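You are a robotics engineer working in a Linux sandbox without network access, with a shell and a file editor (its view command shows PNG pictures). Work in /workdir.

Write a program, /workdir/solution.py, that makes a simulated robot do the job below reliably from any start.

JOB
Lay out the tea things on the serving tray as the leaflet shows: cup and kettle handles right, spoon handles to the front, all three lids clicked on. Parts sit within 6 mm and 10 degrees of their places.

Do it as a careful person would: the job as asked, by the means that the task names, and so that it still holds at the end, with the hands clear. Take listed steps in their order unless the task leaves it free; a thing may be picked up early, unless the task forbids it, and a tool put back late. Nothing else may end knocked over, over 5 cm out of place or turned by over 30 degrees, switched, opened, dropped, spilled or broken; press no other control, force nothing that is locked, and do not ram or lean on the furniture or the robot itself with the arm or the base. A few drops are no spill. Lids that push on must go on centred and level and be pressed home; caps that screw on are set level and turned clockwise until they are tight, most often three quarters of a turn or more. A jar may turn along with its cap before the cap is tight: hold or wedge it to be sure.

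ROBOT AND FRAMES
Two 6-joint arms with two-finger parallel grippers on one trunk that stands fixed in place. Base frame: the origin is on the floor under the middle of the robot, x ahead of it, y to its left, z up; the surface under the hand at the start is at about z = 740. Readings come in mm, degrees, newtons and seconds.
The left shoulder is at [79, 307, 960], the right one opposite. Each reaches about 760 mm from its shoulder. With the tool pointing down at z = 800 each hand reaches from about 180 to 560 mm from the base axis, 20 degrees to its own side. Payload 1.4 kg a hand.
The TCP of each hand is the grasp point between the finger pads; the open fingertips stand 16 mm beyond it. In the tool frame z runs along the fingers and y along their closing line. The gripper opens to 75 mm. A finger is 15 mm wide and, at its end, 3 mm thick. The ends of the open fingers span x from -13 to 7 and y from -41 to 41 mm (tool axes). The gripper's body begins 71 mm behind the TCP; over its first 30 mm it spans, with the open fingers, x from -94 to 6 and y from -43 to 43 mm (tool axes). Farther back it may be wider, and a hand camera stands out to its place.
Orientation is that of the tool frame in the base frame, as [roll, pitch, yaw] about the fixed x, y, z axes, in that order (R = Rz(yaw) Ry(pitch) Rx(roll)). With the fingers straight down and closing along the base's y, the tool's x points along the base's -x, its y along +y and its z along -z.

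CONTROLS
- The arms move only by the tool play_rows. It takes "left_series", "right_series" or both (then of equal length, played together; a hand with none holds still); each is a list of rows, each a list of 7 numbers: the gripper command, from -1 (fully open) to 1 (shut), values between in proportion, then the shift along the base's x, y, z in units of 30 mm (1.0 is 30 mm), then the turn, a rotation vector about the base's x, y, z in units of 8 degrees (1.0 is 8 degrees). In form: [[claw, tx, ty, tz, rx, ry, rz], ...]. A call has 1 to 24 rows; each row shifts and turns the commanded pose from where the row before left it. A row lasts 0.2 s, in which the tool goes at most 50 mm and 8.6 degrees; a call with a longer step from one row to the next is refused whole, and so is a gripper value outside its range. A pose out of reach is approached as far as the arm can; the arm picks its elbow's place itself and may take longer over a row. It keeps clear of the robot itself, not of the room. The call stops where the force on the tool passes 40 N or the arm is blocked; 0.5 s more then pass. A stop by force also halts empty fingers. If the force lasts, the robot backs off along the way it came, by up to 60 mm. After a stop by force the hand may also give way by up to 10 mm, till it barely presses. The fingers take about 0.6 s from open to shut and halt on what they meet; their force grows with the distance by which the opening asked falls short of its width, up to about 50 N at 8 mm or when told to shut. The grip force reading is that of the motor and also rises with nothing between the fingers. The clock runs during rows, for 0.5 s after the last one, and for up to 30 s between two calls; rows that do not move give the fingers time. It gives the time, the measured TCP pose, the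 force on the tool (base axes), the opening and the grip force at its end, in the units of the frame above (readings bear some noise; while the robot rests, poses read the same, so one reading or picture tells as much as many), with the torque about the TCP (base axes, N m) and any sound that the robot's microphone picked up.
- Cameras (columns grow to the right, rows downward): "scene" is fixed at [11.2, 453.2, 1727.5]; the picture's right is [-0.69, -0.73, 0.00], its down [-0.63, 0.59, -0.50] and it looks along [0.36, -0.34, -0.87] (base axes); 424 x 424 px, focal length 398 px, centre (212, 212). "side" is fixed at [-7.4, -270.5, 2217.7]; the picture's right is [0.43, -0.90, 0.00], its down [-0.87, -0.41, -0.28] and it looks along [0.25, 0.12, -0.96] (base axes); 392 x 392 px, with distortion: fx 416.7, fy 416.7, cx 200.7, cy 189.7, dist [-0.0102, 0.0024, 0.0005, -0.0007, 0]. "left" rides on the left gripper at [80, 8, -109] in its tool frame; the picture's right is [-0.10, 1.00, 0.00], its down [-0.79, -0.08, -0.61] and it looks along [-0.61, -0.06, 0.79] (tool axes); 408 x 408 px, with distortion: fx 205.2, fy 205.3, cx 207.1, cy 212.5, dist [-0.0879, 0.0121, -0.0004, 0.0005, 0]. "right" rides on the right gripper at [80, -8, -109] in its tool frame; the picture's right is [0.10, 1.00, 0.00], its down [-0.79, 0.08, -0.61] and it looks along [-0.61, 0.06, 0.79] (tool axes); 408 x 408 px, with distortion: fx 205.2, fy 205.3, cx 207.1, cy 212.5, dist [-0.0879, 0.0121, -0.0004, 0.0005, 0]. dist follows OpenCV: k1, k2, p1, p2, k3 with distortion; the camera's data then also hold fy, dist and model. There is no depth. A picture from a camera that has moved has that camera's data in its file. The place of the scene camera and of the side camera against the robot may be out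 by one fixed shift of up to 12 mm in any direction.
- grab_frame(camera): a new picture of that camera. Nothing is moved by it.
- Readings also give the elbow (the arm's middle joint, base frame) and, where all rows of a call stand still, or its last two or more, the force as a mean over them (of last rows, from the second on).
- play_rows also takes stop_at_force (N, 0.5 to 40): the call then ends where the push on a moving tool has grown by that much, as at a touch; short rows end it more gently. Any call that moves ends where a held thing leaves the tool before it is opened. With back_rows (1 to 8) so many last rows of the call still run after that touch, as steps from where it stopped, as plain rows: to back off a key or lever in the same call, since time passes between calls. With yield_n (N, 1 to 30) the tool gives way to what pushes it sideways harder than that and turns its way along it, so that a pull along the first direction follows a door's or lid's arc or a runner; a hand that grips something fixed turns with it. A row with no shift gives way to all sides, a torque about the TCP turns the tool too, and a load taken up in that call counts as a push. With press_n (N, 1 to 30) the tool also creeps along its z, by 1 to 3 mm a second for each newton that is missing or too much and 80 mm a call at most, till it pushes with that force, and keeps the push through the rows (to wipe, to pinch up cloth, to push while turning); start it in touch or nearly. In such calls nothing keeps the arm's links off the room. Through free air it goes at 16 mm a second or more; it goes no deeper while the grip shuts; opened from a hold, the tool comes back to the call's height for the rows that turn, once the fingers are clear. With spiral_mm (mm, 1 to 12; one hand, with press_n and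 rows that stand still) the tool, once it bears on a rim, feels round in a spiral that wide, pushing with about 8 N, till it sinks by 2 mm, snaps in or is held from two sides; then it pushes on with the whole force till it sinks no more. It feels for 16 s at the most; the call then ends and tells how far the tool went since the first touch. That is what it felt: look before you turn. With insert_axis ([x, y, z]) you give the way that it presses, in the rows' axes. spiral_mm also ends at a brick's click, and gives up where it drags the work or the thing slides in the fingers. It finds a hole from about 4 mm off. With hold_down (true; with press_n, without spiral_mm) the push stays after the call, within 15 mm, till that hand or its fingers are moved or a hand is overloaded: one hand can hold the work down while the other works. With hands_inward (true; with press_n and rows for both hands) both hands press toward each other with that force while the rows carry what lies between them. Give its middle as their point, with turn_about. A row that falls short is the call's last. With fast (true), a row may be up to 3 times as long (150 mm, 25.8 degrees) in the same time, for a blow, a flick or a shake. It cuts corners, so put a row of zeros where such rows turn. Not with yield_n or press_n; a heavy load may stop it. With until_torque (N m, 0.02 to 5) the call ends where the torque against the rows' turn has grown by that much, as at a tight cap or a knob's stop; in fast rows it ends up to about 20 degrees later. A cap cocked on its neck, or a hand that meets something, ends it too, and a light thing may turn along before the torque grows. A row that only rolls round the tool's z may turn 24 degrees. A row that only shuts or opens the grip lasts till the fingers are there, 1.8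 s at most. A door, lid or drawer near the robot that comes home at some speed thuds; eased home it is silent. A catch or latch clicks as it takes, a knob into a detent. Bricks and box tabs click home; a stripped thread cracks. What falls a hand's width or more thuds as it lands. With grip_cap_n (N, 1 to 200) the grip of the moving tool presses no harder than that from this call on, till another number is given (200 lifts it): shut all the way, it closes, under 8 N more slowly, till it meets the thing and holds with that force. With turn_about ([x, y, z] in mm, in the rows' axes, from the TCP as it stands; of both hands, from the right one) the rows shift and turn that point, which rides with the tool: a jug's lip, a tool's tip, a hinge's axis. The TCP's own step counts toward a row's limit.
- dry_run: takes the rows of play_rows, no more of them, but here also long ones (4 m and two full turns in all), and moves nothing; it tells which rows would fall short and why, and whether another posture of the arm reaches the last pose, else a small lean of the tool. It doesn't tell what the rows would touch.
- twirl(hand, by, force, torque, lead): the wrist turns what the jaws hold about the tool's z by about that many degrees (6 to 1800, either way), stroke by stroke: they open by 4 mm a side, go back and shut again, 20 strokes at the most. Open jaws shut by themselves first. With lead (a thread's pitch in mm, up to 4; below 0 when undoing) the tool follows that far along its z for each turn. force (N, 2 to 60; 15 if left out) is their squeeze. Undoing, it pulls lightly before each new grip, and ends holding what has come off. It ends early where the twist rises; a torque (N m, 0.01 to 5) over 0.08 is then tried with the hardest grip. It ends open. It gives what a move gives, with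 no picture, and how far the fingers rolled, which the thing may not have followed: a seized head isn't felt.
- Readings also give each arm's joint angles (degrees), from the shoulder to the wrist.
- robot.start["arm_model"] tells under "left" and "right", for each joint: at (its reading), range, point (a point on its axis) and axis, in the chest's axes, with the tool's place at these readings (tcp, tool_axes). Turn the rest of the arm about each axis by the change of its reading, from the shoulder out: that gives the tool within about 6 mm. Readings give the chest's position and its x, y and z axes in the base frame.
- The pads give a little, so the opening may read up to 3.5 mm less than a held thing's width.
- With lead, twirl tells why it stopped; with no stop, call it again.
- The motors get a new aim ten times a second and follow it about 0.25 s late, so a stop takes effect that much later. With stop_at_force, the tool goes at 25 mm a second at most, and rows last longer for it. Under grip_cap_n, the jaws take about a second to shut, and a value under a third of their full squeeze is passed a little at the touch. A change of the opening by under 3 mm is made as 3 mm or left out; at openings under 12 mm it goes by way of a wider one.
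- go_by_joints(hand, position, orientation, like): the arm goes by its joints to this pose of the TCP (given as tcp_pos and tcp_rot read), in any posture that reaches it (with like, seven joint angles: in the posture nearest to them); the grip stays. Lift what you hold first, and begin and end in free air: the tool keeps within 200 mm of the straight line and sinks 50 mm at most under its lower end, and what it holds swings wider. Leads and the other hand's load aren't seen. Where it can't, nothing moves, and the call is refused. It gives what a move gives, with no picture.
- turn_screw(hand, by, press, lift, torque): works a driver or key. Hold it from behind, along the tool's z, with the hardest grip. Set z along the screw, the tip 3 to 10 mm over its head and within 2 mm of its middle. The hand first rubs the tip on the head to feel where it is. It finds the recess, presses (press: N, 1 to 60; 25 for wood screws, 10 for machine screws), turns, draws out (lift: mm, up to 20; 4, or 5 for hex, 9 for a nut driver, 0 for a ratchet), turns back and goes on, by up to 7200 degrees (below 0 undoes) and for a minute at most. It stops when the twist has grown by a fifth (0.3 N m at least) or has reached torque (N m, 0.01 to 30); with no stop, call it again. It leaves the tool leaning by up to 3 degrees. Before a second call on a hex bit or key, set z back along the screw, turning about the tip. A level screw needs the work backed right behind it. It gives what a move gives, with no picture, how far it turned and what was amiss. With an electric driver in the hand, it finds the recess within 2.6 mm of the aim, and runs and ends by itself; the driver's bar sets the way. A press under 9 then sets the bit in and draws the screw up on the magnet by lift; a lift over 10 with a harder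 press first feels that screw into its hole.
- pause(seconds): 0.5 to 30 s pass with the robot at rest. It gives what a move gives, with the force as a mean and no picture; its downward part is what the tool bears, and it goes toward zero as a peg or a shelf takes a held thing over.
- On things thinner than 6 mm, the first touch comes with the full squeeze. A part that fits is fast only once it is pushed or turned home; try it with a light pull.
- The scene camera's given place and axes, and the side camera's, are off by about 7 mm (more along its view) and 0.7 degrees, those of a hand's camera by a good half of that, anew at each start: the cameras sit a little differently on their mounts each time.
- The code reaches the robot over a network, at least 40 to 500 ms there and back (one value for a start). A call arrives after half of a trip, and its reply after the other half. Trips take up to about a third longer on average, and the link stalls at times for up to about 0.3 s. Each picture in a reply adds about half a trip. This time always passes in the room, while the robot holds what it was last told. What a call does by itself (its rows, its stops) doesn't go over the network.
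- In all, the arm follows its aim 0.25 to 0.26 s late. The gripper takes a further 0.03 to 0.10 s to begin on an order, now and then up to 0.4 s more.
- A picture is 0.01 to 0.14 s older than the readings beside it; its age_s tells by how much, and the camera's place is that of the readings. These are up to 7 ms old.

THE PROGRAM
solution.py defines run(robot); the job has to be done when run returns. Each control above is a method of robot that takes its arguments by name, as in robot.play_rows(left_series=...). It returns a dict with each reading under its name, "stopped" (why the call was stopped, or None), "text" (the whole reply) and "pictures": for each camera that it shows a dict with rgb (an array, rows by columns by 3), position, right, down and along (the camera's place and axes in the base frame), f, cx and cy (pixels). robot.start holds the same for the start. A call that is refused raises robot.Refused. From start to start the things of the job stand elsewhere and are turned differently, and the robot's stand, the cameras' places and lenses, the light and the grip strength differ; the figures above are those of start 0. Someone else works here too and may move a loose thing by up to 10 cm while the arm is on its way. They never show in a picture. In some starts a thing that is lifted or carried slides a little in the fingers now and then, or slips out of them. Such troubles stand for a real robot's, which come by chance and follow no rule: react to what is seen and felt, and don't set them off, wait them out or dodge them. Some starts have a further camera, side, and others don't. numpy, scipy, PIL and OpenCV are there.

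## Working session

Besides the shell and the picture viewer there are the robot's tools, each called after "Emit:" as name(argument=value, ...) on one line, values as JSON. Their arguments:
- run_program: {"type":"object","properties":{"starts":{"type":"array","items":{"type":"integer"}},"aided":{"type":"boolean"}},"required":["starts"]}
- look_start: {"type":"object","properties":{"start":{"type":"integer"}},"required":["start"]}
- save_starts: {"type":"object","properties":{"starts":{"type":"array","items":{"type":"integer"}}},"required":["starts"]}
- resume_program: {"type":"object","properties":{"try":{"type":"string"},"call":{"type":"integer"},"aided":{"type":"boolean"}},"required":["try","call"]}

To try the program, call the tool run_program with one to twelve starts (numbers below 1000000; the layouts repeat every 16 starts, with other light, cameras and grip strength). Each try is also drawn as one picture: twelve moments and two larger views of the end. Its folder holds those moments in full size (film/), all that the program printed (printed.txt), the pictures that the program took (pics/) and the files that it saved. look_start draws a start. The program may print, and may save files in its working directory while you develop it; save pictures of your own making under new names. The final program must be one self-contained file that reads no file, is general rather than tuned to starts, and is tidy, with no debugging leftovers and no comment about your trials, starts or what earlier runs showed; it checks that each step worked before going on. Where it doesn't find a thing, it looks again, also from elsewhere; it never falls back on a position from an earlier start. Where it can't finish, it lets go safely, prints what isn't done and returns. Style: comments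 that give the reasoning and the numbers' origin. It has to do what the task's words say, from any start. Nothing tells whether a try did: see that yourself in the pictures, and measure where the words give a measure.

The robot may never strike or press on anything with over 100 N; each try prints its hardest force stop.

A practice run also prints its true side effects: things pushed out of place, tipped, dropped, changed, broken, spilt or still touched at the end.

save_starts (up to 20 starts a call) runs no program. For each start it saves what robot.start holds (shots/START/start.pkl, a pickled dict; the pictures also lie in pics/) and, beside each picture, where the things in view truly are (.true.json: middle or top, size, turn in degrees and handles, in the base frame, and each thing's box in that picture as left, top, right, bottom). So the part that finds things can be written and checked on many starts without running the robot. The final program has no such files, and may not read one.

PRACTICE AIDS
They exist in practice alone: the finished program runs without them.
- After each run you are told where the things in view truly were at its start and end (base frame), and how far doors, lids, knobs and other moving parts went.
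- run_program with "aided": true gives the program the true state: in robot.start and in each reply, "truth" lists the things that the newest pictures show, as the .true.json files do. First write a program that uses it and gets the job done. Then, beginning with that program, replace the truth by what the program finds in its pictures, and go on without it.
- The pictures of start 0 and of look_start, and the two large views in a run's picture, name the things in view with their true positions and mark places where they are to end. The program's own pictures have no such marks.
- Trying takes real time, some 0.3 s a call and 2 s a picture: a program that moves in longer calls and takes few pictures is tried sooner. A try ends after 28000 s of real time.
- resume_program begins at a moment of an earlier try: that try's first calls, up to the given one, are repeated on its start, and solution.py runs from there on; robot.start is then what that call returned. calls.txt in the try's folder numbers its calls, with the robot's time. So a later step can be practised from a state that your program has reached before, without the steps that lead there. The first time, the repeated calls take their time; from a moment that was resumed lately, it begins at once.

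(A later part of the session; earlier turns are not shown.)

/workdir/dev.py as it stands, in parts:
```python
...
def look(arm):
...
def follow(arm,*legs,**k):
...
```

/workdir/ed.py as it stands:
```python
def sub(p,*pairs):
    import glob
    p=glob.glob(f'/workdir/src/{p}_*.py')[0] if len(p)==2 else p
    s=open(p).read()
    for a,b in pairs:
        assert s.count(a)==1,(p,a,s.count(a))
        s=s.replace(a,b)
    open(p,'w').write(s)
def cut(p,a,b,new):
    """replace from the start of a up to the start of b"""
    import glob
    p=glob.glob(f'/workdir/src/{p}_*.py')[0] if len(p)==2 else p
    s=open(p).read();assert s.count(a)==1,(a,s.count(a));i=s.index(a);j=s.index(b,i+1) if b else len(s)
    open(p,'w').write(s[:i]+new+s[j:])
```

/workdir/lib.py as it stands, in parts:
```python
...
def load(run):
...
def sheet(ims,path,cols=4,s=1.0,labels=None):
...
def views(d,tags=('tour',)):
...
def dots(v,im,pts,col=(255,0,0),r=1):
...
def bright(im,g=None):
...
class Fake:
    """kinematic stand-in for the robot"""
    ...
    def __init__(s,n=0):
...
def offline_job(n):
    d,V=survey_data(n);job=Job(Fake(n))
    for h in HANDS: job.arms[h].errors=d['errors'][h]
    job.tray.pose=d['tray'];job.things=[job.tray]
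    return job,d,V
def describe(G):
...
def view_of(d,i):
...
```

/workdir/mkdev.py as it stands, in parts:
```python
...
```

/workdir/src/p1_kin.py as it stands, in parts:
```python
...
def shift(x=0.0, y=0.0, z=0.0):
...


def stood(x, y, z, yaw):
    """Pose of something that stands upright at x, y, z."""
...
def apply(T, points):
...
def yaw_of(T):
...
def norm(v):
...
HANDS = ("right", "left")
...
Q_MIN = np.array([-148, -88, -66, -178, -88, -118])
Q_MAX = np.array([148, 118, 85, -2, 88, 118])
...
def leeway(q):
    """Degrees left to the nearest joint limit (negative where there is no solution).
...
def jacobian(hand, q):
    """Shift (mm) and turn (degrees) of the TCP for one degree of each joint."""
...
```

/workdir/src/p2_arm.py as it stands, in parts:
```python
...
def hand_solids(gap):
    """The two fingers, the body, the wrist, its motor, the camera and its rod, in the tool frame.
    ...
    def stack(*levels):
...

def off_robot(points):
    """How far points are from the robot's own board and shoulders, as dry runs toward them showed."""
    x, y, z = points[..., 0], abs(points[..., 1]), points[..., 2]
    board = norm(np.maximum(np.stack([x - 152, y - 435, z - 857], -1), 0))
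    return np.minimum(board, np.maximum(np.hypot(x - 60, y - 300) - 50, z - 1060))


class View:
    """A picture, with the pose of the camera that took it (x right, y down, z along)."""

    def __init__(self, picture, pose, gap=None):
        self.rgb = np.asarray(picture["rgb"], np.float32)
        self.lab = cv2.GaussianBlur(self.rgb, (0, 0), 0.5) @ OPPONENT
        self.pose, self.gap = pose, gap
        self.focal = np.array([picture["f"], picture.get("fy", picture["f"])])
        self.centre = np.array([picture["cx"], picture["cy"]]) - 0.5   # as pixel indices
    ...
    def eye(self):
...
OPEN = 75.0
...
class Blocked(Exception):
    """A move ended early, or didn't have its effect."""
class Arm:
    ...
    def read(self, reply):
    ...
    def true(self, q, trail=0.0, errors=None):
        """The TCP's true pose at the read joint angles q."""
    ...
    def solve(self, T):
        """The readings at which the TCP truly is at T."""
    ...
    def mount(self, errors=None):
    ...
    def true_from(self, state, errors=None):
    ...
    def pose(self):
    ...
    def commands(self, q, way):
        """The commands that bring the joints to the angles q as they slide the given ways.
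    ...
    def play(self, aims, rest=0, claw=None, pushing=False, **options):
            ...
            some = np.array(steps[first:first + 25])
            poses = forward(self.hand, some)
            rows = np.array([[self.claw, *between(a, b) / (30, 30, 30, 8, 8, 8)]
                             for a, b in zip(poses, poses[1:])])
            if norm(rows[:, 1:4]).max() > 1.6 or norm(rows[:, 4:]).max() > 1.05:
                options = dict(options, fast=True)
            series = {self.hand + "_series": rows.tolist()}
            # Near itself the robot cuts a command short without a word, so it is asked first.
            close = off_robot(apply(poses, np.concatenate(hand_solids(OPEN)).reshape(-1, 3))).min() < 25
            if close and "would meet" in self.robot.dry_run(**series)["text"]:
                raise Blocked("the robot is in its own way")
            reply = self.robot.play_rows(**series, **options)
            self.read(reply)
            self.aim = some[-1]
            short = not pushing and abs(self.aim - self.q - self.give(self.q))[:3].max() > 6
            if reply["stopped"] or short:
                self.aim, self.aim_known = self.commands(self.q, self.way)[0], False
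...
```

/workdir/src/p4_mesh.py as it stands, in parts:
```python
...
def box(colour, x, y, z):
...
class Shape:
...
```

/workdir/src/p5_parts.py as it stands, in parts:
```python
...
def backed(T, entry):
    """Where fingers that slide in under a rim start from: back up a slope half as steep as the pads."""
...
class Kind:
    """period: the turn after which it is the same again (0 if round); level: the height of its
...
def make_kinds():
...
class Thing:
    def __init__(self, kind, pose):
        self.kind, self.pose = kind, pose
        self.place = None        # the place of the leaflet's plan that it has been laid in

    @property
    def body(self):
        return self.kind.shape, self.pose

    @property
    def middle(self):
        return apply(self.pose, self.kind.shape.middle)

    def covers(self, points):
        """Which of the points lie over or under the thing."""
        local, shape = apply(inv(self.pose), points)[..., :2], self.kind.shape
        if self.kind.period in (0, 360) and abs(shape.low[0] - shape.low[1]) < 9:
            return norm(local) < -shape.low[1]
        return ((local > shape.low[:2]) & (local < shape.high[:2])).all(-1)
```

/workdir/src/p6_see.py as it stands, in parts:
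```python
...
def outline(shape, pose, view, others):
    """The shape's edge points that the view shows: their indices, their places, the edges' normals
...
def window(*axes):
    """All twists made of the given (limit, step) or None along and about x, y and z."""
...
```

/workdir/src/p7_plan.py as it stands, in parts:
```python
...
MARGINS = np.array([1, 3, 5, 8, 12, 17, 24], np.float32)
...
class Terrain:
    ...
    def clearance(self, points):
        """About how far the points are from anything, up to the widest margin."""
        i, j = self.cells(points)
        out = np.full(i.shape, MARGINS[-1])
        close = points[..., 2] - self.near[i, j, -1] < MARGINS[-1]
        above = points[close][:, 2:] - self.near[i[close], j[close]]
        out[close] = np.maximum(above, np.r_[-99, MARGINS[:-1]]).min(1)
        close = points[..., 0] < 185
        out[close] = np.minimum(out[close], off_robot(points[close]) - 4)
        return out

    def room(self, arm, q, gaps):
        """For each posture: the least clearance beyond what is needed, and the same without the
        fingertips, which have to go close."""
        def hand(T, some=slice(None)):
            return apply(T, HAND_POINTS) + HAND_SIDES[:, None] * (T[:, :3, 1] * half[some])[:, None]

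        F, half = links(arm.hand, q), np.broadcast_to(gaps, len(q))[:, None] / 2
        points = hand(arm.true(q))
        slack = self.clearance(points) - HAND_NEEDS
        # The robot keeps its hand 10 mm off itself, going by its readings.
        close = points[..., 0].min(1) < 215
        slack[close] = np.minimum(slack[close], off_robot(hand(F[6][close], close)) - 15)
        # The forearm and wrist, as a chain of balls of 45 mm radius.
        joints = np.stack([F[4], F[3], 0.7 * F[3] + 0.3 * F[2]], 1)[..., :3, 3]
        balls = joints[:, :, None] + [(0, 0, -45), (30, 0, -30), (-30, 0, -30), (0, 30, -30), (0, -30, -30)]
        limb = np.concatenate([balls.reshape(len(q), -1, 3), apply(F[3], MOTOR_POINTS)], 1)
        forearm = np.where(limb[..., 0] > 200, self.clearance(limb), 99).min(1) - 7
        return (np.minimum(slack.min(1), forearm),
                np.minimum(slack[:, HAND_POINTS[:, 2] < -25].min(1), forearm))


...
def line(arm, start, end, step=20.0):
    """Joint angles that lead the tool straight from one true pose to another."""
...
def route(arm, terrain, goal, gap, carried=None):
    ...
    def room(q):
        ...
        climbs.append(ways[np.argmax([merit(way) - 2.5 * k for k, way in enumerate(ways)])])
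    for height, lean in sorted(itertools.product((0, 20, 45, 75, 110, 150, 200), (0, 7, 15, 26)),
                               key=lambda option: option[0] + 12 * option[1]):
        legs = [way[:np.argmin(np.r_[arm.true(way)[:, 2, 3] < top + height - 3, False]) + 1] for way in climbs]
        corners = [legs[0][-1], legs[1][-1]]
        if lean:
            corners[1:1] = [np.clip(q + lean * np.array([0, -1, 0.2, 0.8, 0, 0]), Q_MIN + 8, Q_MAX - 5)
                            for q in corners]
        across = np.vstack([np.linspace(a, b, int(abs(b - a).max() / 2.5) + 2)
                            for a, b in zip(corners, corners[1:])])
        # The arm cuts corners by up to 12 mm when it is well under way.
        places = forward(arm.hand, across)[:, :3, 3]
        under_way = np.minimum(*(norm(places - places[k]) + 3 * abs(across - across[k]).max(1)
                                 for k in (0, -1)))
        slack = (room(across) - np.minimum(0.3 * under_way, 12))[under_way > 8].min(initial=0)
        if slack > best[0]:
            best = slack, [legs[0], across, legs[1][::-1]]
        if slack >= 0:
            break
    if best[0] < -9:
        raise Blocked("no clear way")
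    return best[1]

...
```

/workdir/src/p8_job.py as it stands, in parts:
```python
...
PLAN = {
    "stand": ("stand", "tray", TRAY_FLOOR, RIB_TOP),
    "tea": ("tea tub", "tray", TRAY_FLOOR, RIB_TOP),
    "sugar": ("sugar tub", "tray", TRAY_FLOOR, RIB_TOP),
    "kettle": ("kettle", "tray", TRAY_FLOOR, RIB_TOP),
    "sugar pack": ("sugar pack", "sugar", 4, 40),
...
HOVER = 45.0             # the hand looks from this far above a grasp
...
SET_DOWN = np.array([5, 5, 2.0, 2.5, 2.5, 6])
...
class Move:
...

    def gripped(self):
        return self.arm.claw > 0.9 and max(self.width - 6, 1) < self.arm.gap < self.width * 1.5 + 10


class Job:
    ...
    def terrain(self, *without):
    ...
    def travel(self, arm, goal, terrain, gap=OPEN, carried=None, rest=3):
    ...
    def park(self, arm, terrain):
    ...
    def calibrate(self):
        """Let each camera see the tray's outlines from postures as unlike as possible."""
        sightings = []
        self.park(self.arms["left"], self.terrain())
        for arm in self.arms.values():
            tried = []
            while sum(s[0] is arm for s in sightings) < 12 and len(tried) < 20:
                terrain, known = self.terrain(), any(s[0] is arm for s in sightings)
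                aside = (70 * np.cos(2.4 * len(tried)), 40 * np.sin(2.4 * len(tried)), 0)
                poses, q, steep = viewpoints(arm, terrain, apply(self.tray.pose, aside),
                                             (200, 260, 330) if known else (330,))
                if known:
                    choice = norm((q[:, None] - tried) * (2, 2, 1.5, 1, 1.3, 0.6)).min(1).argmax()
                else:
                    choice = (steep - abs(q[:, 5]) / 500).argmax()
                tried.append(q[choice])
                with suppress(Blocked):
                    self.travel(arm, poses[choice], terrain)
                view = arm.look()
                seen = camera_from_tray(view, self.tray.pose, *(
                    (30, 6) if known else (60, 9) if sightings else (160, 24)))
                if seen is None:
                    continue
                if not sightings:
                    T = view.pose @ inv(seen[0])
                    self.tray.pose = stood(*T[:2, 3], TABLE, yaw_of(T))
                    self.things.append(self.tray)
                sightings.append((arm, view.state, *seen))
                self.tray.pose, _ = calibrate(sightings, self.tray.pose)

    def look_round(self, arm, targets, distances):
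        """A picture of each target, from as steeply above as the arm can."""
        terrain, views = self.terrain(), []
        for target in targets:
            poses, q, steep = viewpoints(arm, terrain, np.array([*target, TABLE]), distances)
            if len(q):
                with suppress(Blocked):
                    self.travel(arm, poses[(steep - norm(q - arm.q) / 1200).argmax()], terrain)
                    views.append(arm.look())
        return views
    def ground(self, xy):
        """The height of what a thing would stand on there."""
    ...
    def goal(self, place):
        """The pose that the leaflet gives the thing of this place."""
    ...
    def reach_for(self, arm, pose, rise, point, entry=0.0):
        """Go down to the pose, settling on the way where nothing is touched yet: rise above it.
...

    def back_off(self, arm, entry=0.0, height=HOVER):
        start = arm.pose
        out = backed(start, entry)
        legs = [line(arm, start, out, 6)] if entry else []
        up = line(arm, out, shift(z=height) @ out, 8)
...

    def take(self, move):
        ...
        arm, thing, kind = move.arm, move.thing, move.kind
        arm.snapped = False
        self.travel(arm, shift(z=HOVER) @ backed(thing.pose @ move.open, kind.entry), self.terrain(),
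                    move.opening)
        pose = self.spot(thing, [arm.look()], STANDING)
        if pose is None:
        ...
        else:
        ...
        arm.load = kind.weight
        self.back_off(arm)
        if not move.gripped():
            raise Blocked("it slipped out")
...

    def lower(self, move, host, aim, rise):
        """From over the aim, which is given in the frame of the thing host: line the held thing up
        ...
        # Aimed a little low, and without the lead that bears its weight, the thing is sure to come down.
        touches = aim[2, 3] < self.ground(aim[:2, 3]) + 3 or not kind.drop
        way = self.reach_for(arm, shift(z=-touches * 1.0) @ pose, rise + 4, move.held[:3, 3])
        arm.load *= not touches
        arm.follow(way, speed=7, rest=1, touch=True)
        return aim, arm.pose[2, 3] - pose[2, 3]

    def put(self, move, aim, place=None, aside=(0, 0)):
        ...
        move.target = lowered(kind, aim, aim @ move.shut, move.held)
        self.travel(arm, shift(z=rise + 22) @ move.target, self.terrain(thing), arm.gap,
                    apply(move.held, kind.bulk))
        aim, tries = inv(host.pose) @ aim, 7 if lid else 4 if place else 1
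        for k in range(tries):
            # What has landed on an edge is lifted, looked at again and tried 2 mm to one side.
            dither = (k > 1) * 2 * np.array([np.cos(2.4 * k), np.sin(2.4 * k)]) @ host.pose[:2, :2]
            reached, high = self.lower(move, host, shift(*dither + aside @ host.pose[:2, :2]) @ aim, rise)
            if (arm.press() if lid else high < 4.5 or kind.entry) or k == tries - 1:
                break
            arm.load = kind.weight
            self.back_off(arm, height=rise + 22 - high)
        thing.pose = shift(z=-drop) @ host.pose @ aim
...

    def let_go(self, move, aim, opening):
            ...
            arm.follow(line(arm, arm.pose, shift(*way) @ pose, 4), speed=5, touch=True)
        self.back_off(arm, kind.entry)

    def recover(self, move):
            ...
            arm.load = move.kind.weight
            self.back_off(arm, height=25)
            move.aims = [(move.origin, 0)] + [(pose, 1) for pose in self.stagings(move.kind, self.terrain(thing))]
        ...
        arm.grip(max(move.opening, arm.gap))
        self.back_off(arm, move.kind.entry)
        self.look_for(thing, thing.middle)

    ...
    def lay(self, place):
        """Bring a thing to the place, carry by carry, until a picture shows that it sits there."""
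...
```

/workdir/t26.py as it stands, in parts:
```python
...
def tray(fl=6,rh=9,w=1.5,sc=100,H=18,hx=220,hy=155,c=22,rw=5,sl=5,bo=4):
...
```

Emit:
run_program(starts=[3,4,6,7], aided=true)

```text
start 3: the program ran to its end; ended at 230 s after 111 calls; force stops 0; side effects: wt holder is still touched; wt holder does not stay where it was left; picture: runs/031_start3/film.png
truly, at the start (base frame, mm): serving tray middle [302.0, 45.0, 749.0], turned -90.0 degrees; small guest kettle middle [458.0, 501.0, 810.0], turned -81.0 degrees; small fluted glass middle [281.0, 530.0, 790.0], turned -81.0 degrees; banded napkin pack middle [314.0, 423.0, 777.0], turned 9.0 degrees; rimmed cork coaster middle [377.0, -518.0, 746.0], turned 113.0 degrees; round napkin stand middle [635.0, -523.0, 768.0], turned -14.0 degrees; blue-rimmed saucer middle [209.0, -308.0, 748.0], turned -85.0 degrees; blue-banded cup middle [354.0, -266.0, 771.0], turned -150.0 degrees; black-handled spoon middle [518.0, 47.0, 745.0], turned 1.0 degrees; blue-rimmed saucer middle [200.0, -512.0, 748.0], turned -178.0 degrees; blue-banded cup middle [367.0, -404.0, 771.0], turned 175.0 degrees; black-handled spoon middle [566.0, 29.0, 745.0], turned 0.0 degrees; pink tea tub middle [480.0, -283.0, 760.0], turned -92.0 degrees; tea bag pack middle [778.0, -351.0, 757.0], turned 6.0 degrees; pink sugar tub middle [555.0, -168.0, 760.0], turned 6.0 degrees; sugar sachet pack middle [715.0, -249.0, 757.0], turned 158.0 degrees
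truly, at the end (base frame, mm): serving tray middle [302.0, 45.0, 749.0], turned -90.0 degrees; small guest kettle middle [458.0, 501.0, 810.0], turned -81.0 degrees; small fluted glass middle [281.0, 530.0, 790.0], turned -81.0 degrees; banded napkin pack middle [314.0, 423.0, 777.0], turned 9.0 degrees; rimmed cork coaster middle [377.0, -518.0, 746.0], turned 113.0 degrees; round napkin stand middle [386.0, 201.0, 808.0], turned 91.0 degrees; blue-rimmed saucer middle [209.0, -308.0, 748.0], turned -85.0 degrees; blue-banded cup middle [354.0, -266.0, 771.0], turned -150.0 degrees; black-handled spoon middle [518.0, 47.0, 745.0], turned 1.0 degrees; blue-rimmed saucer middle [200.0, -512.0, 748.0], turned -178.0 degrees; blue-banded cup middle [367.0, -404.0, 771.0], turned 175.0 degrees; black-handled spoon middle [566.0, 29.0, 745.0], turned 0.0 degrees; pink tea tub middle [480.0, -283.0, 760.0], turned -92.0 degrees; tea bag pack middle [778.0, -351.0, 757.0], turned 6.0 degrees; pink sugar tub middle [555.0, -168.0, 760.0], turned 6.0 degrees; sugar sachet pack middle [715.0, -249.0, 757.0], turned 158.0 degrees
crash
cpu 28

start 4: the program ran to its end; ended at 193 s after 98 calls; force stops 0; side effects: wt holder is still touched; picture: runs/031_start4/film.png
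truly, at the start (base frame, mm): serving tray middle [332.0, 54.0, 749.0], turned -91.0 degrees; small guest kettle middle [496.0, 500.0, 810.0], turned -69.0 degrees; small fluted glass middle [317.0, 493.0, 790.0], turned -69.0 degrees; banded napkin pack middle [370.0, 395.0, 777.0], turned 21.0 degrees; rimmed cork coaster middle [290.0, -576.0, 746.0], turned -131.0 degrees; round napkin stand middle [618.0, -517.0, 768.0], turned -176.0 degrees; blue-rimmed saucer middle [196.0, -305.0, 748.0], turned -90.0 degrees; blue-banded cup middle [359.0, -252.0, 771.0], turned -154.0 degrees; black-handled spoon middle [532.0, -46.0, 745.0], turned 0.0 degrees; blue-rimmed saucer middle [204.0, -450.0, 748.0], turned -84.0 degrees; blue-banded cup middle [370.0, -365.0, 771.0], turned 176.0 degrees; black-handled spoon middle [580.0, -40.0, 745.0], turned -5.0 degrees; pink tea tub middle [567.0, -216.0, 760.0], turned -86.0 degrees; tea bag pack middle [633.0, -383.0, 757.0], turned 61.0 degrees; pink sugar tub middle [533.0, -307.0, 760.0], turned 69.0 degrees; sugar sachet pack middle [676.0, -277.0, 757.0], turned 61.0 degrees
truly, at the end (base frame, mm): serving tray middle [332.0, 54.0, 749.0], turned -91.0 degrees; small guest kettle middle [496.0, 500.0, 810.0], turned -69.0 degrees; small fluted glass middle [317.0, 493.0, 790.0], turned -69.0 degrees; banded napkin pack middle [370.0, 395.0, 777.0], turned 21.0 degrees; rimmed cork coaster middle [290.0, -576.0, 746.0], turned -131.0 degrees; round napkin stand middle [413.0, 214.0, 802.0], turned -89.0 degrees; blue-rimmed saucer middle [196.0, -305.0, 748.0], turned -90.0 degrees; blue-banded cup middle [359.0, -252.0, 771.0], turned -154.0 degrees; black-handled spoon middle [532.0, -46.0, 745.0],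 turned 0.0 degrees; blue-rimmed saucer middle [204.0, -450.0, 748.0], turned -84.0 degrees; blue-banded cup middle [370.0, -365.0, 771.0], turned 176.0 degrees; black-handled spoon middle [580.0, -40.0, 745.0], turned -5.0 degrees; pink tea tub middle [567.0, -216.0, 760.0], turned -86.0 degrees; tea bag pack middle [633.0, -383.0, 757.0], turned 61.0 degrees; pink sugar tub middle [533.0, -307.0, 760.0], turned 69.0 degrees; sugar sachet pack middle [676.0, -277.0, 757.0], turned 61.0 degrees
crash
cpu 27

start 6: the program ran to its end; ended at 206 s after 98 calls; force stops 0; side effects: wt holder is still touched; wt holder does not stay where it was left; picture: runs/031_start6/film.png
truly, at the start (base frame, mm): serving tray middle [389.0, 66.0, 749.0], turned -90.0 degrees; small guest kettle middle [460.0, 452.0, 810.0], turned -91.0 degrees; small fluted glass middle [291.0, 513.0, 790.0], turned -91.0 degrees; banded napkin pack middle [304.0, 403.0, 777.0], turned -1.0 degrees; rimmed cork coaster middle [414.0, -524.0, 746.0], turned 156.0 degrees; round napkin stand middle [666.0, -486.0, 768.0], turned 42.0 degrees; blue-rimmed saucer middle [255.0, -272.0, 748.0], turned -99.0 degrees; blue-banded cup middle [412.0, -263.0, 771.0], turned -153.0 degrees; black-handled spoon middle [587.0, -39.0, 745.0], turned 7.0 degrees; blue-rimmed saucer middle [263.0, -487.0, 748.0], turned -105.0 degrees; blue-banded cup middle [418.0, -361.0, 771.0], turned -173.0 degrees; black-handled spoon middle [634.0, -46.0, 745.0], turned 0.0 degrees; pink tea tub middle [560.0, -233.0, 760.0], turned -92.0 degrees; tea bag pack middle [662.0, -203.0, 757.0], turned 43.0 degrees; pink sugar tub middle [577.0, -321.0, 760.0], turned -62.0 degrees; sugar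 sachet pack middle [711.0, -290.0, 757.0], turned -123.0 degrees
truly, at the end (base frame, mm): serving tray middle [389.0, 66.0, 749.0], turned -90.0 degrees; small guest kettle middle [460.0, 452.0, 810.0], turned -91.0 degrees; small fluted glass middle [291.0, 513.0, 790.0], turned -91.0 degrees; banded napkin pack middle [304.0, 403.0, 777.0], turned -1.0 degrees; rimmed cork coaster middle [414.0, -524.0, 746.0], turned 156.0 degrees; round napkin stand middle [468.0, 225.0, 799.0], turned 91.0 degrees; blue-rimmed saucer middle [255.0, -272.0, 748.0], turned -99.0 degrees; blue-banded cup middle [412.0, -263.0, 771.0], turned -153.0 degrees; black-handled spoon middle [587.0, -39.0, 745.0], turned 7.0 degrees; blue-rimmed saucer middle [263.0, -487.0, 748.0], turned -105.0 degrees; blue-banded cup middle [418.0, -361.0, 771.0], turned -173.0 degrees; black-handled spoon middle [634.0, -46.0, 745.0], turned 0.0 degrees; pink tea tub middle [560.0, -233.0, 760.0], turned -92.0 degrees; tea bag pack middle [662.0, -203.0, 757.0], turned 43.0 degrees; pink sugar tub middle [577.0, -321.0, 760.0], turned -62.0 degrees; sugar sachet pack middle [711.0, -290.0, 757.0], turned -123.0 degrees
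crash
cpu 27

start 7: the program ran to its end; ended at 186 s after 97 calls; force stops 0; side effects: wt holder is still touched; wt holder does not stay where it was left; picture: runs/031_start7/film.png
truly, at the start (base frame, mm): serving tray middle [359.0, 32.0, 749.0], turned -91.0 degrees; small guest kettle middle [465.0, 423.0, 810.0], turned -93.0 degrees; small fluted glass middle [298.0, 489.0, 790.0], turned -93.0 degrees; banded napkin pack middle [307.0, 378.0, 777.0], turned -3.0 degrees; rimmed cork coaster middle [407.0, -479.0, 746.0], turned -89.0 degrees; round napkin stand middle [746.0, -439.0, 768.0], turned 134.0 degrees; blue-rimmed saucer middle [266.0, -296.0, 748.0], turned -79.0 degrees; blue-banded cup middle [401.0, -243.0, 771.0], turned 179.0 degrees; black-handled spoon middle [564.0, -33.0, 745.0], turned -22.0 degrees; blue-rimmed saucer middle [287.0, -493.0, 748.0], turned 88.0 degrees; blue-banded cup middle [405.0, -369.0, 771.0], turned 174.0 degrees; black-handled spoon middle [639.0, -25.0, 745.0], turned 4.0 degrees; pink tea tub middle [532.0, -277.0, 760.0], turned -95.0 degrees; tea bag pack middle [693.0, -184.0, 757.0], turned -91.0 degrees; pink sugar tub middle [810.0, -211.0, 760.0], turned -76.0 degrees; sugar sachet pack middle [581.0, -157.0, 757.0], turned -13.0 degrees
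truly, at the end (base frame, mm): serving tray middle [359.0, 32.0, 749.0], turned -91.0 degrees; small guest kettle middle [465.0, 423.0, 810.0], turned -93.0 degrees; small fluted glass middle [298.0, 489.0, 790.0], turned -93.0 degrees; banded napkin pack middle [307.0, 378.0, 777.0], turned -3.0 degrees; rimmed cork coaster middle [407.0, -479.0, 746.0], turned -89.0 degrees; round napkin stand middle [445.0, 188.0, 805.0], turned -89.0 degrees; blue-rimmed saucer middle [266.0, -296.0, 748.0], turned -79.0 degrees; blue-banded cup middle [401.0, -243.0, 771.0], turned 179.0 degrees; black-handled spoon middle [564.0, -33.0, 745.0], turned -22.0 degrees; blue-rimmed saucer middle [287.0, -493.0, 748.0], turned 88.0 degrees; blue-banded cup middle [405.0, -369.0, 771.0], turned 174.0 degrees; black-handled spoon middle [639.0, -25.0, 745.0], turned 4.0 degrees; pink tea tub middle [532.0, -277.0, 760.0], turned -95.0 degrees; tea bag pack middle [693.0, -184.0, 757.0], turned -91.0 degrees; pink sugar tub middle [810.0, -211.0, 760.0], turned -76.0 degrees; sugar sachet pack middle [581.0, -157.0, 757.0], turned -13.0 degrees
crash
cpu 26
```

```bash
cd /workdir && tail -4 runs/031_start3/log.txt | cut -c1-200; cat > smoke.py <<'E'
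"""smoke.py layouts... : whole job on a kinematic robot with perfect sight; random noise exercises the retries (NOISE=1)"""
from lib import *
import os,traceback
NOISE=float(os.environ.get('NOISE',0));rng=np.random.default_rng(int(os.environ.get('SEED',0)))
class F2(Fake):
    def play_rows(s,**k):
        r=Fake.play_rows(s,**k);h='left' if 'left_series' in k else 'right';c=k[h+'_series'][-1][0];m=JOB.move
        g=(1-c)/2*75
        if c>.9 and m: g=m.width-1
        s.r[h+'_finger_gap']=r[h+'_finger_gap']=g;s.calls+=1;return r
    def dry_run(s,**k): return dict(text='every row is in reach')
    calls=0
def fit(bodies,views,others,spread,frame=None,window=None):
    P=bodies[0][1]
    if NOISE and np.array_equal(spread,SET_DOWN) and rng.random()<.3: P=shift(*rng.normal(0,5,2))@P
    return P,.5,100
def likeness(*a): return 1.
def find(kind,views,middle,*a): return [(1,Thing(kind,stood(*middle,JOB.ground(middle),yaw_of(JOB.move.thing.pose) if JOB.move else 0)))]
import lib;lib.fit=fit;lib.likeness=likeness;lib.find=find
Arm.commands=lambda s,q,way:np.reshape(q,(-1,6))
Arm.learn=lambda *a,**k:None
Arm.state=lambda s,reading=None:(s.q,0*s.q,s.reading if reading is None else reading)
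Arm.give=lambda s,q,push=(0,0,0):jacobian(s.hand,q)[:3].T@np.array(push,float)*1e-5
_p=Arm.press
def press(a):
    _p(a);a.snapped=rng.random()>.5*NOISE;return a.snapped
Arm.press=press
EV=[]
def bi(s,m): Exception.__init__(s,m);EV.append(m[:18])
Blocked.__init__=bi
_t=Job.take
def take(s,m):
    EV.append(1);r=_t(s,m)
    if NOISE and rng.random()<.1: raise Blocked('test')
    return r
Job.take=take
for n in map(int,sys.argv[1:]):
    job,d,V=offline_job(n);job.robot=F2(n);JOB=job
    for h in HANDS: job.arms[h].robot=job.robot
    job.things=[Thing(job.kinds[a],P) for a,P in pickle.load(open(f'v/things{n}.pkl','rb'))];job.tray=job.things[0];job.surveyed=True
    job.park(job.arms['left'],job.terrain());job.park(job.arms['right'],job.terrain());out=[];t0=time.time()
    for place in PLAN:
        EV.clear()
        try: job.lay(place)
        except Lost as e: out.append(f'{place} LOST {e} {EV[:4]}');break
        except Exception: print(traceback.format_exc()[-700:]);break
        if EV!=[1]: out.append(f"{place}*{EV.count(1)}"+''.join(f' [{e}]' for e in EV if e!=1))
    else:
        if hasattr(job,'finish'): job.finish()
    print(n,f'{time.time()-t0:.0f}s',job.robot.calls,', '.join(out),flush=True)
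E
OMP_NUM_THREADS=1 python3 smoke.py 3
```

```text
    way = self.reach_for(arm, shift(z=-touches * 1.0) @ pose, rise + 4, move.held[:3, 3])
                                      ^^^^^^^^
TypeError: The numpy boolean negative, the `-` operator, is not supported, use the `~` operator or the logical_not function instead.

0, in lay
    self.put(move, aim, *((place, aside) if final else ()))
    ~~~~~~~~^^^^^^^^^^^^^^^^^^^^^^^^^^^^^^^^^^^^^^^^^^^^^^^
  File "/workdir/src/p8_job.py", line 490, in put
    reached, high = self.lower(move, host, shift(*dither + aside @ host.pose[:2, :2]) @ aim, rise)
                    ~~~~~~~~~~^^^^^^^^^^^^^^^^^^^^^^^^^^^^^^^^^^^^^^^^^^^^^^^^^^^^^^^^^^^^^^^^^^^^
  File "/workdir/src/p8_job.py", line 472, in lower
    way = self.reach_for(arm, shift(z=-touches * 1.0) @ pose, rise + 4, move.held[:3, 3])
                                      ^^^^^^^^
TypeError: The numpy boolean negative, the `-` operator, is not supported, use the `~` operator or the logical_not function instead.

3 0s 10 
```

```bash
cd /workdir && python3 - <<'E'
from ed import *
sub('p8',('def lower(self, move, host, aim, rise):','def lower(self, move, host, aim, rise, drop):'),
('''        touches = aim[2, 3] < self.ground(aim[:2, 3]) + 3 or not kind.drop
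        way = self.reach_for(arm, shift(z=-touches * 1.0) @ pose, rise + 4, move.held[:3, 3])
        arm.load *= not touches
''','''        way = self.reach_for(arm, shift(z=0 if drop else -1) @ pose, rise + 4, move.held[:3, 3])
        arm.load *= bool(drop)
'''),
('''            dither = (k > 1) * 2 * np.array([np.cos(2.4 * k), np.sin(2.4 * k)]) @ host.pose[:2, :2]
            reached, high = self.lower(move, host, shift(*dither + aside @ host.pose[:2, :2]) @ aim, rise)
''','''            off = (aside + (k > 1) * 2 * np.array([np.cos(2.4 * k), np.sin(2.4 * k)])) @ host.pose[:2, :2]
            reached, high = self.lower(move, host, shift(*off) @ aim, rise, drop)
'''))
E
export OMP_NUM_THREADS=1; python3 smoke.py 0 1 2 3 4 5 6 7 > v/o1 2>&1 & python3 smoke.py 8 9 10 11 12 13 14 15 > v/o2 2>&1; wait; cat v/o1 v/o2 | cut -c1-260
```

```text
0 21s 335 tea pack*2, sugar lid*2, left spoon*2, right spoon*2
1 25s 342 right saucer*2, left saucer*2, left spoon*2, right spoon*2
2 19s 323 sugar lid*2, left spoon*2, right spoon*2
3 24s 365 sugar pack*2, tea pack*2, sugar lid*2, tea lid*2, right saucer*2, right spoon*2
4 21s 320 sweet*2, left spoon*2, right spoon*2
5 21s 333 kettle*2, sugar pack*2, tea lid*2, right spoon*2
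6 18s 311 left spoon*2, right spoon*2
7 18s 335 sugar*2, tea lid*2, left spoon*2, right spoon*2
8 17s 307 tea lid*2, right spoon*2
9 16s 335 sugar lid*2, tea lid*2, left spoon*2, right spoon*2
10 20s 323 sugar pack*2, sugar lid*2, right spoon*2
11 18s 314 left spoon*2, right spoon*2
12 20s 399 stand*2, tea*2, kettle*2, tea pack*2, sugar lid*2, tea lid*2, left spoon*3, right spoon*2
13 21s 323 left saucer*2 [no clear way], left spoon*2, right spoon*2
14 27s 331 right saucer*2, left saucer*2 [no clear way] [no clear way] [no clear way] [no clear way] [no clear way] [no clear way], right spoon*2
15 21s 320 tea pack*2, left spoon*2, right spoon*2
```

```bash
cd /workdir && cat > t56.py <<'E'
import lib,sys
from lib import *
_r=route
def route(arm,terrain,goal,gap,carried=None):
    try: return _r(arm,terrain,goal,gap,carried)
    except Blocked as e:
        tb=e.__traceback__.tb_next.tb_frame.f_locals
        print(e,arm.hand,describe(arm.pose),'->',describe(goal),carried is not None,'best',round(tb['best'][0]),[len(c) for c in tb['climbs']],arm.q.round(),arm.solve(goal).round())
        q=tb['best'][1][1];r=tb['room'](q);i=r.argmin();print('  worst',i,len(q),r[i].round(),q[i].round(),describe(arm.true(q[i])),terrain.room(arm,q[i:i+1],gap)[0].round(), 'ends',[c[-1].round() for c in tb['climbs']]);raise
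lib.route=route
exec(open('smoke.py').read().split('\n',2)[2])
E
OMP_NUM_THREADS=1 python3 t56.py 13 14 2>&1 | cut -c1-250 | head -8
```

```text
no clear way right tilt -56 at [185, -521, 806] -> tilt 56 at [265, 144, 806] True best -11 [7, 21] [-86.  47.  17. -11. -27. 111.] [  62.   37.   41. -129.  -25. -107.]
  worst 77 114 1.0 [ 21. -10.  26. -45. -28. -49.] tilt 40 at [344, -144, 994] [17.] ends [array([-84.,  40.,  16.,  -5., -29., 113.]), array([  59.,    8.,   22.,  -80.,  -27., -109.])]
13 28s 323 left saucer*2 [no clear way], left spoon*2, right spoon*2
no clear way right tilt 42 at [221, -353, 807] -> tilt 42 at [241, 142, 834] True best -15 [12, 21] [-32.  26.  37. -33. -26. -78.] [ 56.  38.   7. -79. -31.  25.]
  worst 0 66 -8.0 [-31.  10.  25.  -6. -26. -78.] tilt 42 at [220, -353, 926] [17.] ends [array([-31.,  10.,  25.,  -6., -26., -78.]), array([ 55.,  33., -34., -32., -32.,  23.])]
no clear way right tilt 42 at [220, -353, 832] -> tilt 42 at [559, -438, 825] True best -15 [10, 20] [-32.  22.  36. -27. -26. -78.] [-21.  35.  17. -98.  -4.  61.]
  worst 0 81 -8.0 [-31.  10.  25.  -6. -26. -78.] tilt 42 at [220, -353, 926] [17.] ends [array([-31.,  10.,  25.,  -6., -26., -78.]), array([-21.,  22., -13., -55.,  -4.,  61.])]
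no clear way right tilt 42 at [220, -353, 857] -> tilt 42 at [535, -283, 825] True best -14 [8, 22] [-32.  18.  34. -22. -26. -78.] [  5.  27.  30. -98.  23.  93.]
```

```bash
cd /workdir && cat > t57.py <<'E'
from lib import *
K=make_kinds()
for r in sys.argv[1:]:
    d=load(r);V=[view_of(d,i) for i in range(min(len(d['log']),40))]
    tt=[t for l in d['log'] for t in l['truth'] or [] if 'tray' in t['name']][0]
    a={}
    for h in HANDS: a[h]=Arm.__new__(Arm);a[h].hand=h;a[h].errors=d['errors'][h]
    for v,l in zip(V,d['log']): v.tcp=a[l['h']].true_from(l['state']);v.pose=v.tcp@a[l['h']].mount()
    sh=Shape(box((60,60,65),(-150,152),(-435,435),(795,857)),step=12)
    n=[len(outline(sh,np.eye(4),v,[])[0]) for v in V]
    res=[fit([(sh,np.eye(4))],V,[],(15,1,1,.1,.1,.3),shift(150,y,826),window((21,1.5),None,None,None,None,None)) for y in (-300,0,200)]
    print(r,'tray off',(d['tray'][:2,3]-tt['centre'][:2]).round(),[(round(P[0,3]),round(s,2),round(c)) for P,s,c in res],sum(k>10 for k in n))
    if r==sys.argv[1]:
        ims=[]
        for i in np.argsort(n)[::-1][:4]:
            im=bright(V[i].rgb);dots(V[i],im,outline(sh,np.eye(4),V[i],[])[1]);ims.append(im)
        sheet(ims,'v/a.png',4,.75)
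E
OMP_NUM_THREADS=1 python3 t57.py 031_start3 031_start4 031_start6 031_start7 027_start0 027_start1 027_start2 027_start3
```

```text
031_start3 tray off [13.  0.] [(23, np.float64(0.37), 229), (23, np.float64(0.32), 450), (23, np.float64(0.34), 450)] 21
031_start4 tray off [7. 3.] [(17, np.float64(0.34), 221), (17, np.float64(0.37), 421), (17, np.float64(0.42), 419)] 23
031_start6 tray off [ 4. -7.] [(13, np.float64(0.22), 174), (13, np.float64(0.34), 225), (13, np.float64(0.47), 197)] 10
031_start7 tray off [ 4. -2.] [(13, np.float64(0.25), 211), (14, np.float64(0.3), 338), (14, np.float64(0.41), 345)] 15
027_start0 tray off [3. 1.] [(13, np.float64(0.3), 247), (13, np.float64(0.33), 411), (13, np.float64(0.4), 448)] 20
027_start1 tray off [ 4. -2.] [(14, np.float64(0.28), 266), (15, np.float64(0.3), 422), (14, np.float64(0.45), 444)] 19
027_start2 tray off [-11.   0.] [(-1, np.float64(0.2), 197), (-1, np.float64(0.26), 301), (-1, np.float64(0.33), 281)] 15
027_start3 tray off [13. -0.] [(22, np.float64(0.29), 305), (22, np.float64(0.19), 549), (22, np.float64(0.23), 486)] 18
```

View /workdir/v/a.png

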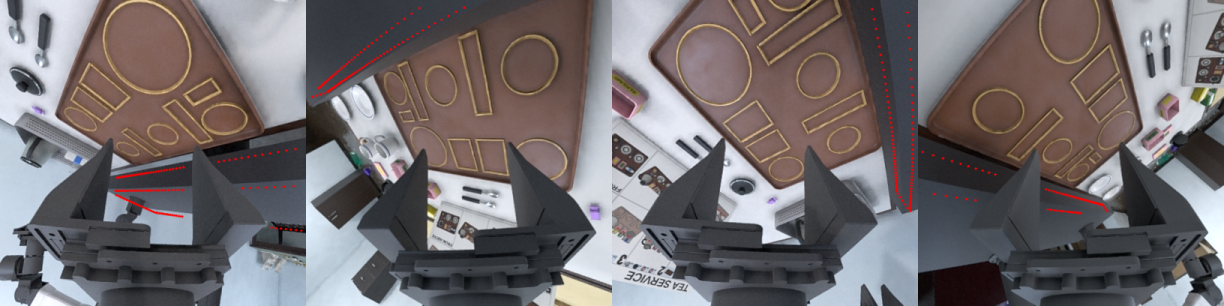

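```bash
cd /workdir && cat > t58.py <<'E'
from lib import *
S=[]
for r in sys.argv[1:]:
    d=load(r);V=[view_of(d,i) for i in range(min(len(d['log']),40))]
    tt=[t for l in d['log'] for t in l['truth'] or [] if 'tray' in t['name']][0]
    a={}
    for h in HANDS: a[h]=Arm.__new__(Arm);a[h].hand=h;a[h].errors=d['errors'][h]
    for v,l in zip(V,d['log']): v.tcp=a[l['h']].true_from(l['state']);v.pose=v.tcp@a[l['h']].mount()
    off=d['tray'][0,3]-tt['centre'][0];o=[]
    for lo,hi in ((795,857),(785,857),(805,857),(775,857),(795,847),(795,867)):
        sh=Shape(box((60,60,65),(-150,162),(-435,435),(lo,hi)),step=12)
        P,s,c=fit([(sh,np.eye(4))],V,[],(15,1,8,.1,.1,.3),shift(160,0,826),window((21,1.5),None,(12,3),None,None,None));o.append((P[0,3]-off,P[2,3],s))
    S.append(o)
print(np.round(np.mean(S,0),2).tolist(),np.round(np.std(S,0),1).tolist())
E
OMP_NUM_THREADS=1 python3 t58.py 031_start3 031_start4 031_start6 027_start0 027_start2; grep -n '"board"\|self.board' src/*.py | cut -c1-150
```

```text
[[-0.22, 1.0, 0.32], [-2.07, 1.37, 0.24], [1.32, 0.56, 0.21], [-1.41, 1.06, 0.23], [0.15, 9.9, 0.21], [3.42, -5.05, 0.24]] [[0.3, 0.3, 0.0], [1.5, 0.9, 0.1], [2.4, 4.1, 0.0], [2.0, 1.1, 0.1], [1.4, 3.9, 0.0], [12.6, 4.9, 0.1]]
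src/p5_parts.py:179:        self.skin = shape.surface(90 if name == "board" else 1.8).astype(np.float32)
src/p5_parts.py:196:        Kind("board", Shape(box((60, 60, 65), (-150, 152), (-435, 435), (795, 857)), step=900), 360, 0),
src/p8_job.py:92:        self.board = self.kinds["board"].shape, np.eye(4)
src/p8_job.py:283:        return [self.board] + [thing.body for thing in self.things if thing not in without]
```

```bash
cd /workdir && python3 - <<'E'
from ed import *
cut('p2','def off_robot(','class View:','''# The board that the arms are mounted on stands out over the table's edge (measured in pictures).
BOARD_FRONT, BOARD_END, BOARD_TOP = 162.0, 435.0, 858.0


def hand_corners(gap):
    return np.concatenate(hand_solids(gap)).reshape(-1, 3)


def off_robot(points):
    """How far points are from that board, or from under it, and from the shoulders on it."""
    x, y, z = points[..., 0], abs(points[..., 1]), points[..., 2]
    beyond = np.stack([x - BOARD_FRONT, y - BOARD_END, z - BOARD_TOP], -1)
    board = norm(beyond.clip(0)) + beyond.max(-1).clip(None, 0)
    return np.minimum(board, np.maximum(np.hypot(x - 60, y - 300) - 60, z - 1060))


''')
sub('p2',('off_robot(apply(poses, np.concatenate(hand_solids(OPEN)).reshape(-1, 3))).min() < 25','off_robot(apply(poses, hand_corners(OPEN))).min() < 12'))
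sub('p5',('Kind("board", Shape(box((60, 60, 65), (-150, 152), (-435, 435), (795, 857)), step=900), 360, 0),',
 'Kind("board", Shape(box((60, 60, 65), (-150, BOARD_FRONT), (-BOARD_END, BOARD_END),\n                                (796, BOARD_TOP)), step=12), 360, 0),'))
sub('p7',('''        close = points[..., 0] < 185
        out[close] = np.minimum(out[close], off_robot(points[close]) - 4)
''','''        close = points[..., 0] < BOARD_FRONT + MARGINS[-1]
        out[close] = np.minimum(out[close], off_robot(points[close]))
'''),
('''        # The robot keeps its hand 10 mm off itself, going by its readings.
        close = points[..., 0].min(1) < 215
        slack[close] = np.minimum(slack[close], off_robot(hand(F[6][close], close)) - 15)
''','''        # The robot also keeps its hand off itself, but goes by its commands.
        close = points[..., 0].min(1) < BOARD_FRONT + 50
        slack[close] = np.minimum(slack[close], off_robot(hand(F[6][close], close)) - 6)
'''))
cut('p7','def route(','''        across = np.vstack(''','''def room_with(arm, terrain, q, gap, carried):
    """The clearance in each posture of the arm and of what it carries (points in the tool's frame)."""
    room = terrain.room(arm, q, gap)[0]
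    return room if carried is None else np.minimum(
        room, terrain.clearance(apply(arm.true(q), carried)).min(1) - 4)


def hover(arm, terrain, pose, height, gap, carried=None):
    """The pose raised by height, and moved 18 mm clear of the robot's board if there is room."""
    points = apply(pose, hand_corners(gap) if carried is None else np.r_[hand_corners(gap), carried])
    beside = points[(points[:, 2] < BOARD_TOP) & (abs(points[:, 1]) < BOARD_END + 12)]
    out = min(BOARD_FRONT + 18 - beside[:, 0].min(initial=999), 50)
    poses = np.array([shift(x, 0, height) @ pose for x in np.arange(0, max(out, 0) + 3, 3)])
    q = arm.solve(poses)
    return poses[np.where(leeway(q) > 2, room_with(arm, terrain, np.nan_to_num(q), gap, carried), -99).argmax()]


def route(arm, terrain, goal, gap, carried=None):
    """Legs of joint angles to the true pose goal: straight up, across, and straight down."""
    start, best = arm.pose, (-np.inf, None)
    top = max(start[2, 3], goal[2, 3])
    if leeway(arm.solve(goal)) < 0:
        raise Blocked("out of reach")
    for height, lean in sorted(itertools.product((0, 20, 45, 75, 110, 150, 200), (0, 7, 15, 26, 38)),
                               key=lambda option: option[0] + 12 * option[1]):
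        legs = []
        for end, q in ((start, arm.q), (goal, arm.solve(goal))):
            rise = line(arm, end, shift(z=top + height - end[2, 3]) @ end)
            # As far up as the joints allow; beyond that, leaning back gains height.
            legs.append(np.vstack([q, rise[:np.argmin(np.r_[leeway(rise) > 3, False])]]))
        corners = [legs[0][-1], legs[1][-1]]
        if lean:
            back = lean * np.array([0, -1, 0.2 if lean < 30 else -0.2, 0.8, 0, 0])
            corners[1:1] = [np.clip(q + back, Q_MIN + 8, Q_MAX - 5) for q in corners]
''')
sub('p7',('slack = (room(across) - np.minimum(0.3 * under_way, 12))[under_way > 8].min(initial=0)',
 'room = room_with(arm, terrain, across, gap, carried)\n        slack = (room - np.minimum(0.3 * under_way, 12))[under_way > 8].min(initial=0)'))
sub('p8',('''        sightings = []
''','''        sightings, views = [], []
'''),
('''                view = arm.look()
                seen = camera''','''                view = arm.look()
                views.append(view)
                seen = camera'''),
('''                self.tray.pose, _ = calibrate(sightings, self.tray.pose)
''','''                self.tray.pose, _ = calibrate(sightings, self.tray.pose)
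        # That leaves open, by a centimetre, how far off the table is; the robot's board tells.
        for view in views:
            view.pose = view.arm.true_from(view.state) @ view.arm.mount()
        pose, score, _ = fit([self.board], views, [], (15, 1, 1, 0.1, 0.1, 0.1), shift(BOARD_FRONT, 0, BOARD_TOP),
                             window((24, 1.5), *[None] * 5))
        off = pose[0, 3] * (score > 0.15)
        self.tray.pose = shift(-off) @ self.tray.pose
        for arm in self.arms.values():
            arm.errors[12] -= off
'''),
('''    def gripped(self):''','''    @property
    def carried(self):
        return None if self.held is None else apply(self.held, self.kind.bulk)

    def gripped(self):'''),
('''        self.travel(arm, shift(z=HOVER) @ backed(thing.pose @ move.open, kind.entry), self.terrain(),
                    move.opening)
''','''        terrain = self.terrain()
        self.travel(arm, hover(arm, terrain, backed(move.target, kind.entry), HOVER, move.opening),
                    terrain, move.opening)
'''),
('''        self.back_off(arm)
''','''        self.back_off(move)
'''),
('''        self.travel(arm, shift(z=rise + 22) @ move.target, self.terrain(thing), arm.gap,
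                    apply(move.held, kind.bulk))
''','''        terrain = self.terrain(thing)
        self.travel(arm, hover(arm, terrain, move.target, rise + 22, arm.gap, move.carried), terrain,
                    arm.gap, move.carried)
'''),
('self.back_off(arm, height=rise + 22 - high)','self.back_off(move, rise + 22 - high)'),
('''        self.back_off(arm, kind.entry)''','''        self.back_off(move)'''),
('self.back_off(arm, height=25)','self.back_off(move, 25)'),
('self.back_off(arm, move.kind.entry)','self.back_off(move)'))
cut('p8','    def back_off(','    def take(','''    def back_off(self, move, height=HOVER):
        """Go up from a grasp, the way the fingers came if they are empty, and out from the board."""
        arm, start = move.arm, move.arm.pose
        corners = [start, shift(z=8) @ start if move.held is not None else backed(start, move.kind.entry)]
        end = hover(arm, self.terrain(move.thing), corners[1], height - 8 * (move.held is not None),
                    arm.gap, move.carried)
        out = end[0, 3] - corners[1][0, 3]
        corners += [shift(out, 0, out / 3 if move.held is not None else min(2 * out, height)) @ corners[1], end]
        way = np.vstack([line(arm, a, b, 7) for a, b in zip(corners, corners[1:])])
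        arm.follow(way[:np.argmin(np.r_[leeway(way) > 0, False])], speed=14, rest=3)

''')
E
python3 - <<'E'
import re
s=open('/workdir/lib.py').read()
s=s.replace("    job.tray.pose=d['tray'];job.things=[job.tray]\n","    job.tray.pose=d['tray'];job.things=[job.tray]\n")
open('/workdir/lib.py','w').write(s)
s=open('/workdir/smoke.py').read()
s=s.replace("    job.park(job.arms['left']","    off=job.tray.pose[0,3]-[t for t in d['truth'] if 'tray' in t['name']][0]['centre'][0]\n    for t in job.things: t.pose=shift(-off)@t.pose\n    for a in job.arms.values(): a.errors=a.errors-off*(np.arange(17)==12)\n    job.park(job.arms['left']")
open('/workdir/smoke.py','w').write(s)
E
cat > sa.sh <<'E'
export OMP_NUM_THREADS=1; python3 smoke.py 0 1 2 3 4 5 6 7 > v/o1 2>&1 & python3 smoke.py 8 9 10 11 12 13 14 15 > v/o2 2>&1; wait; cat v/o1 v/o2 | sed 's/\(left\|right\) spoon\*2,\? \?//g; s/left /L/g; s/right /R/g; s/sugar/s/g; s/tea/t/g' | cut -c1-200
E
bash sa.sh
```

```text
0 36s 339 t pack*2, s lid*2, 
1 33s 323 s lid*2, 
2 26s 310 
3 30s 340 s pack*2, t pack*2, s lid*2, 
4 33s 333 t lid*2, sweet*2, 
5 34s 337 kettle*2, s pack*2, Rsaucer*2, 
6 22s 322 t lid*2, 
7 27s 335 s*2, t lid*2, 
8 29s 306 s lid*2, 
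9 30s 329 s lid*2, t lid*2, 
10 29s 337 s pack*2, s lid*2, t lid*2, 
11 26s 312 
12 32s 401 stand*2, t*2, kettle*2, t pack*2, s lid*2, t lid*2, Lspoon*3, 
13 26s 322 s lid*2, 
14 25s 296 
15 29s 321 t pack*2, 
```

```bash
cd /workdir && export OMP_NUM_THREADS=1; (NOISE=1 python3 smoke.py 3 > v/o1 2>&1 & NOISE=1 SEED=4 python3 smoke.py 14 > v/o2 2>&1; wait; cat v/o1 v/o2 | cut -c1-400); python3 mkdev.py
```

```text
3 35s 395 sugar pack*3 [test], tea pack*2, sugar lid*2, right spoon*2, glass*2 [test], right cup*2 [test]
14 31s 385 tea*3, coaster*2, left spoon*2 [test], right spoon*2
```

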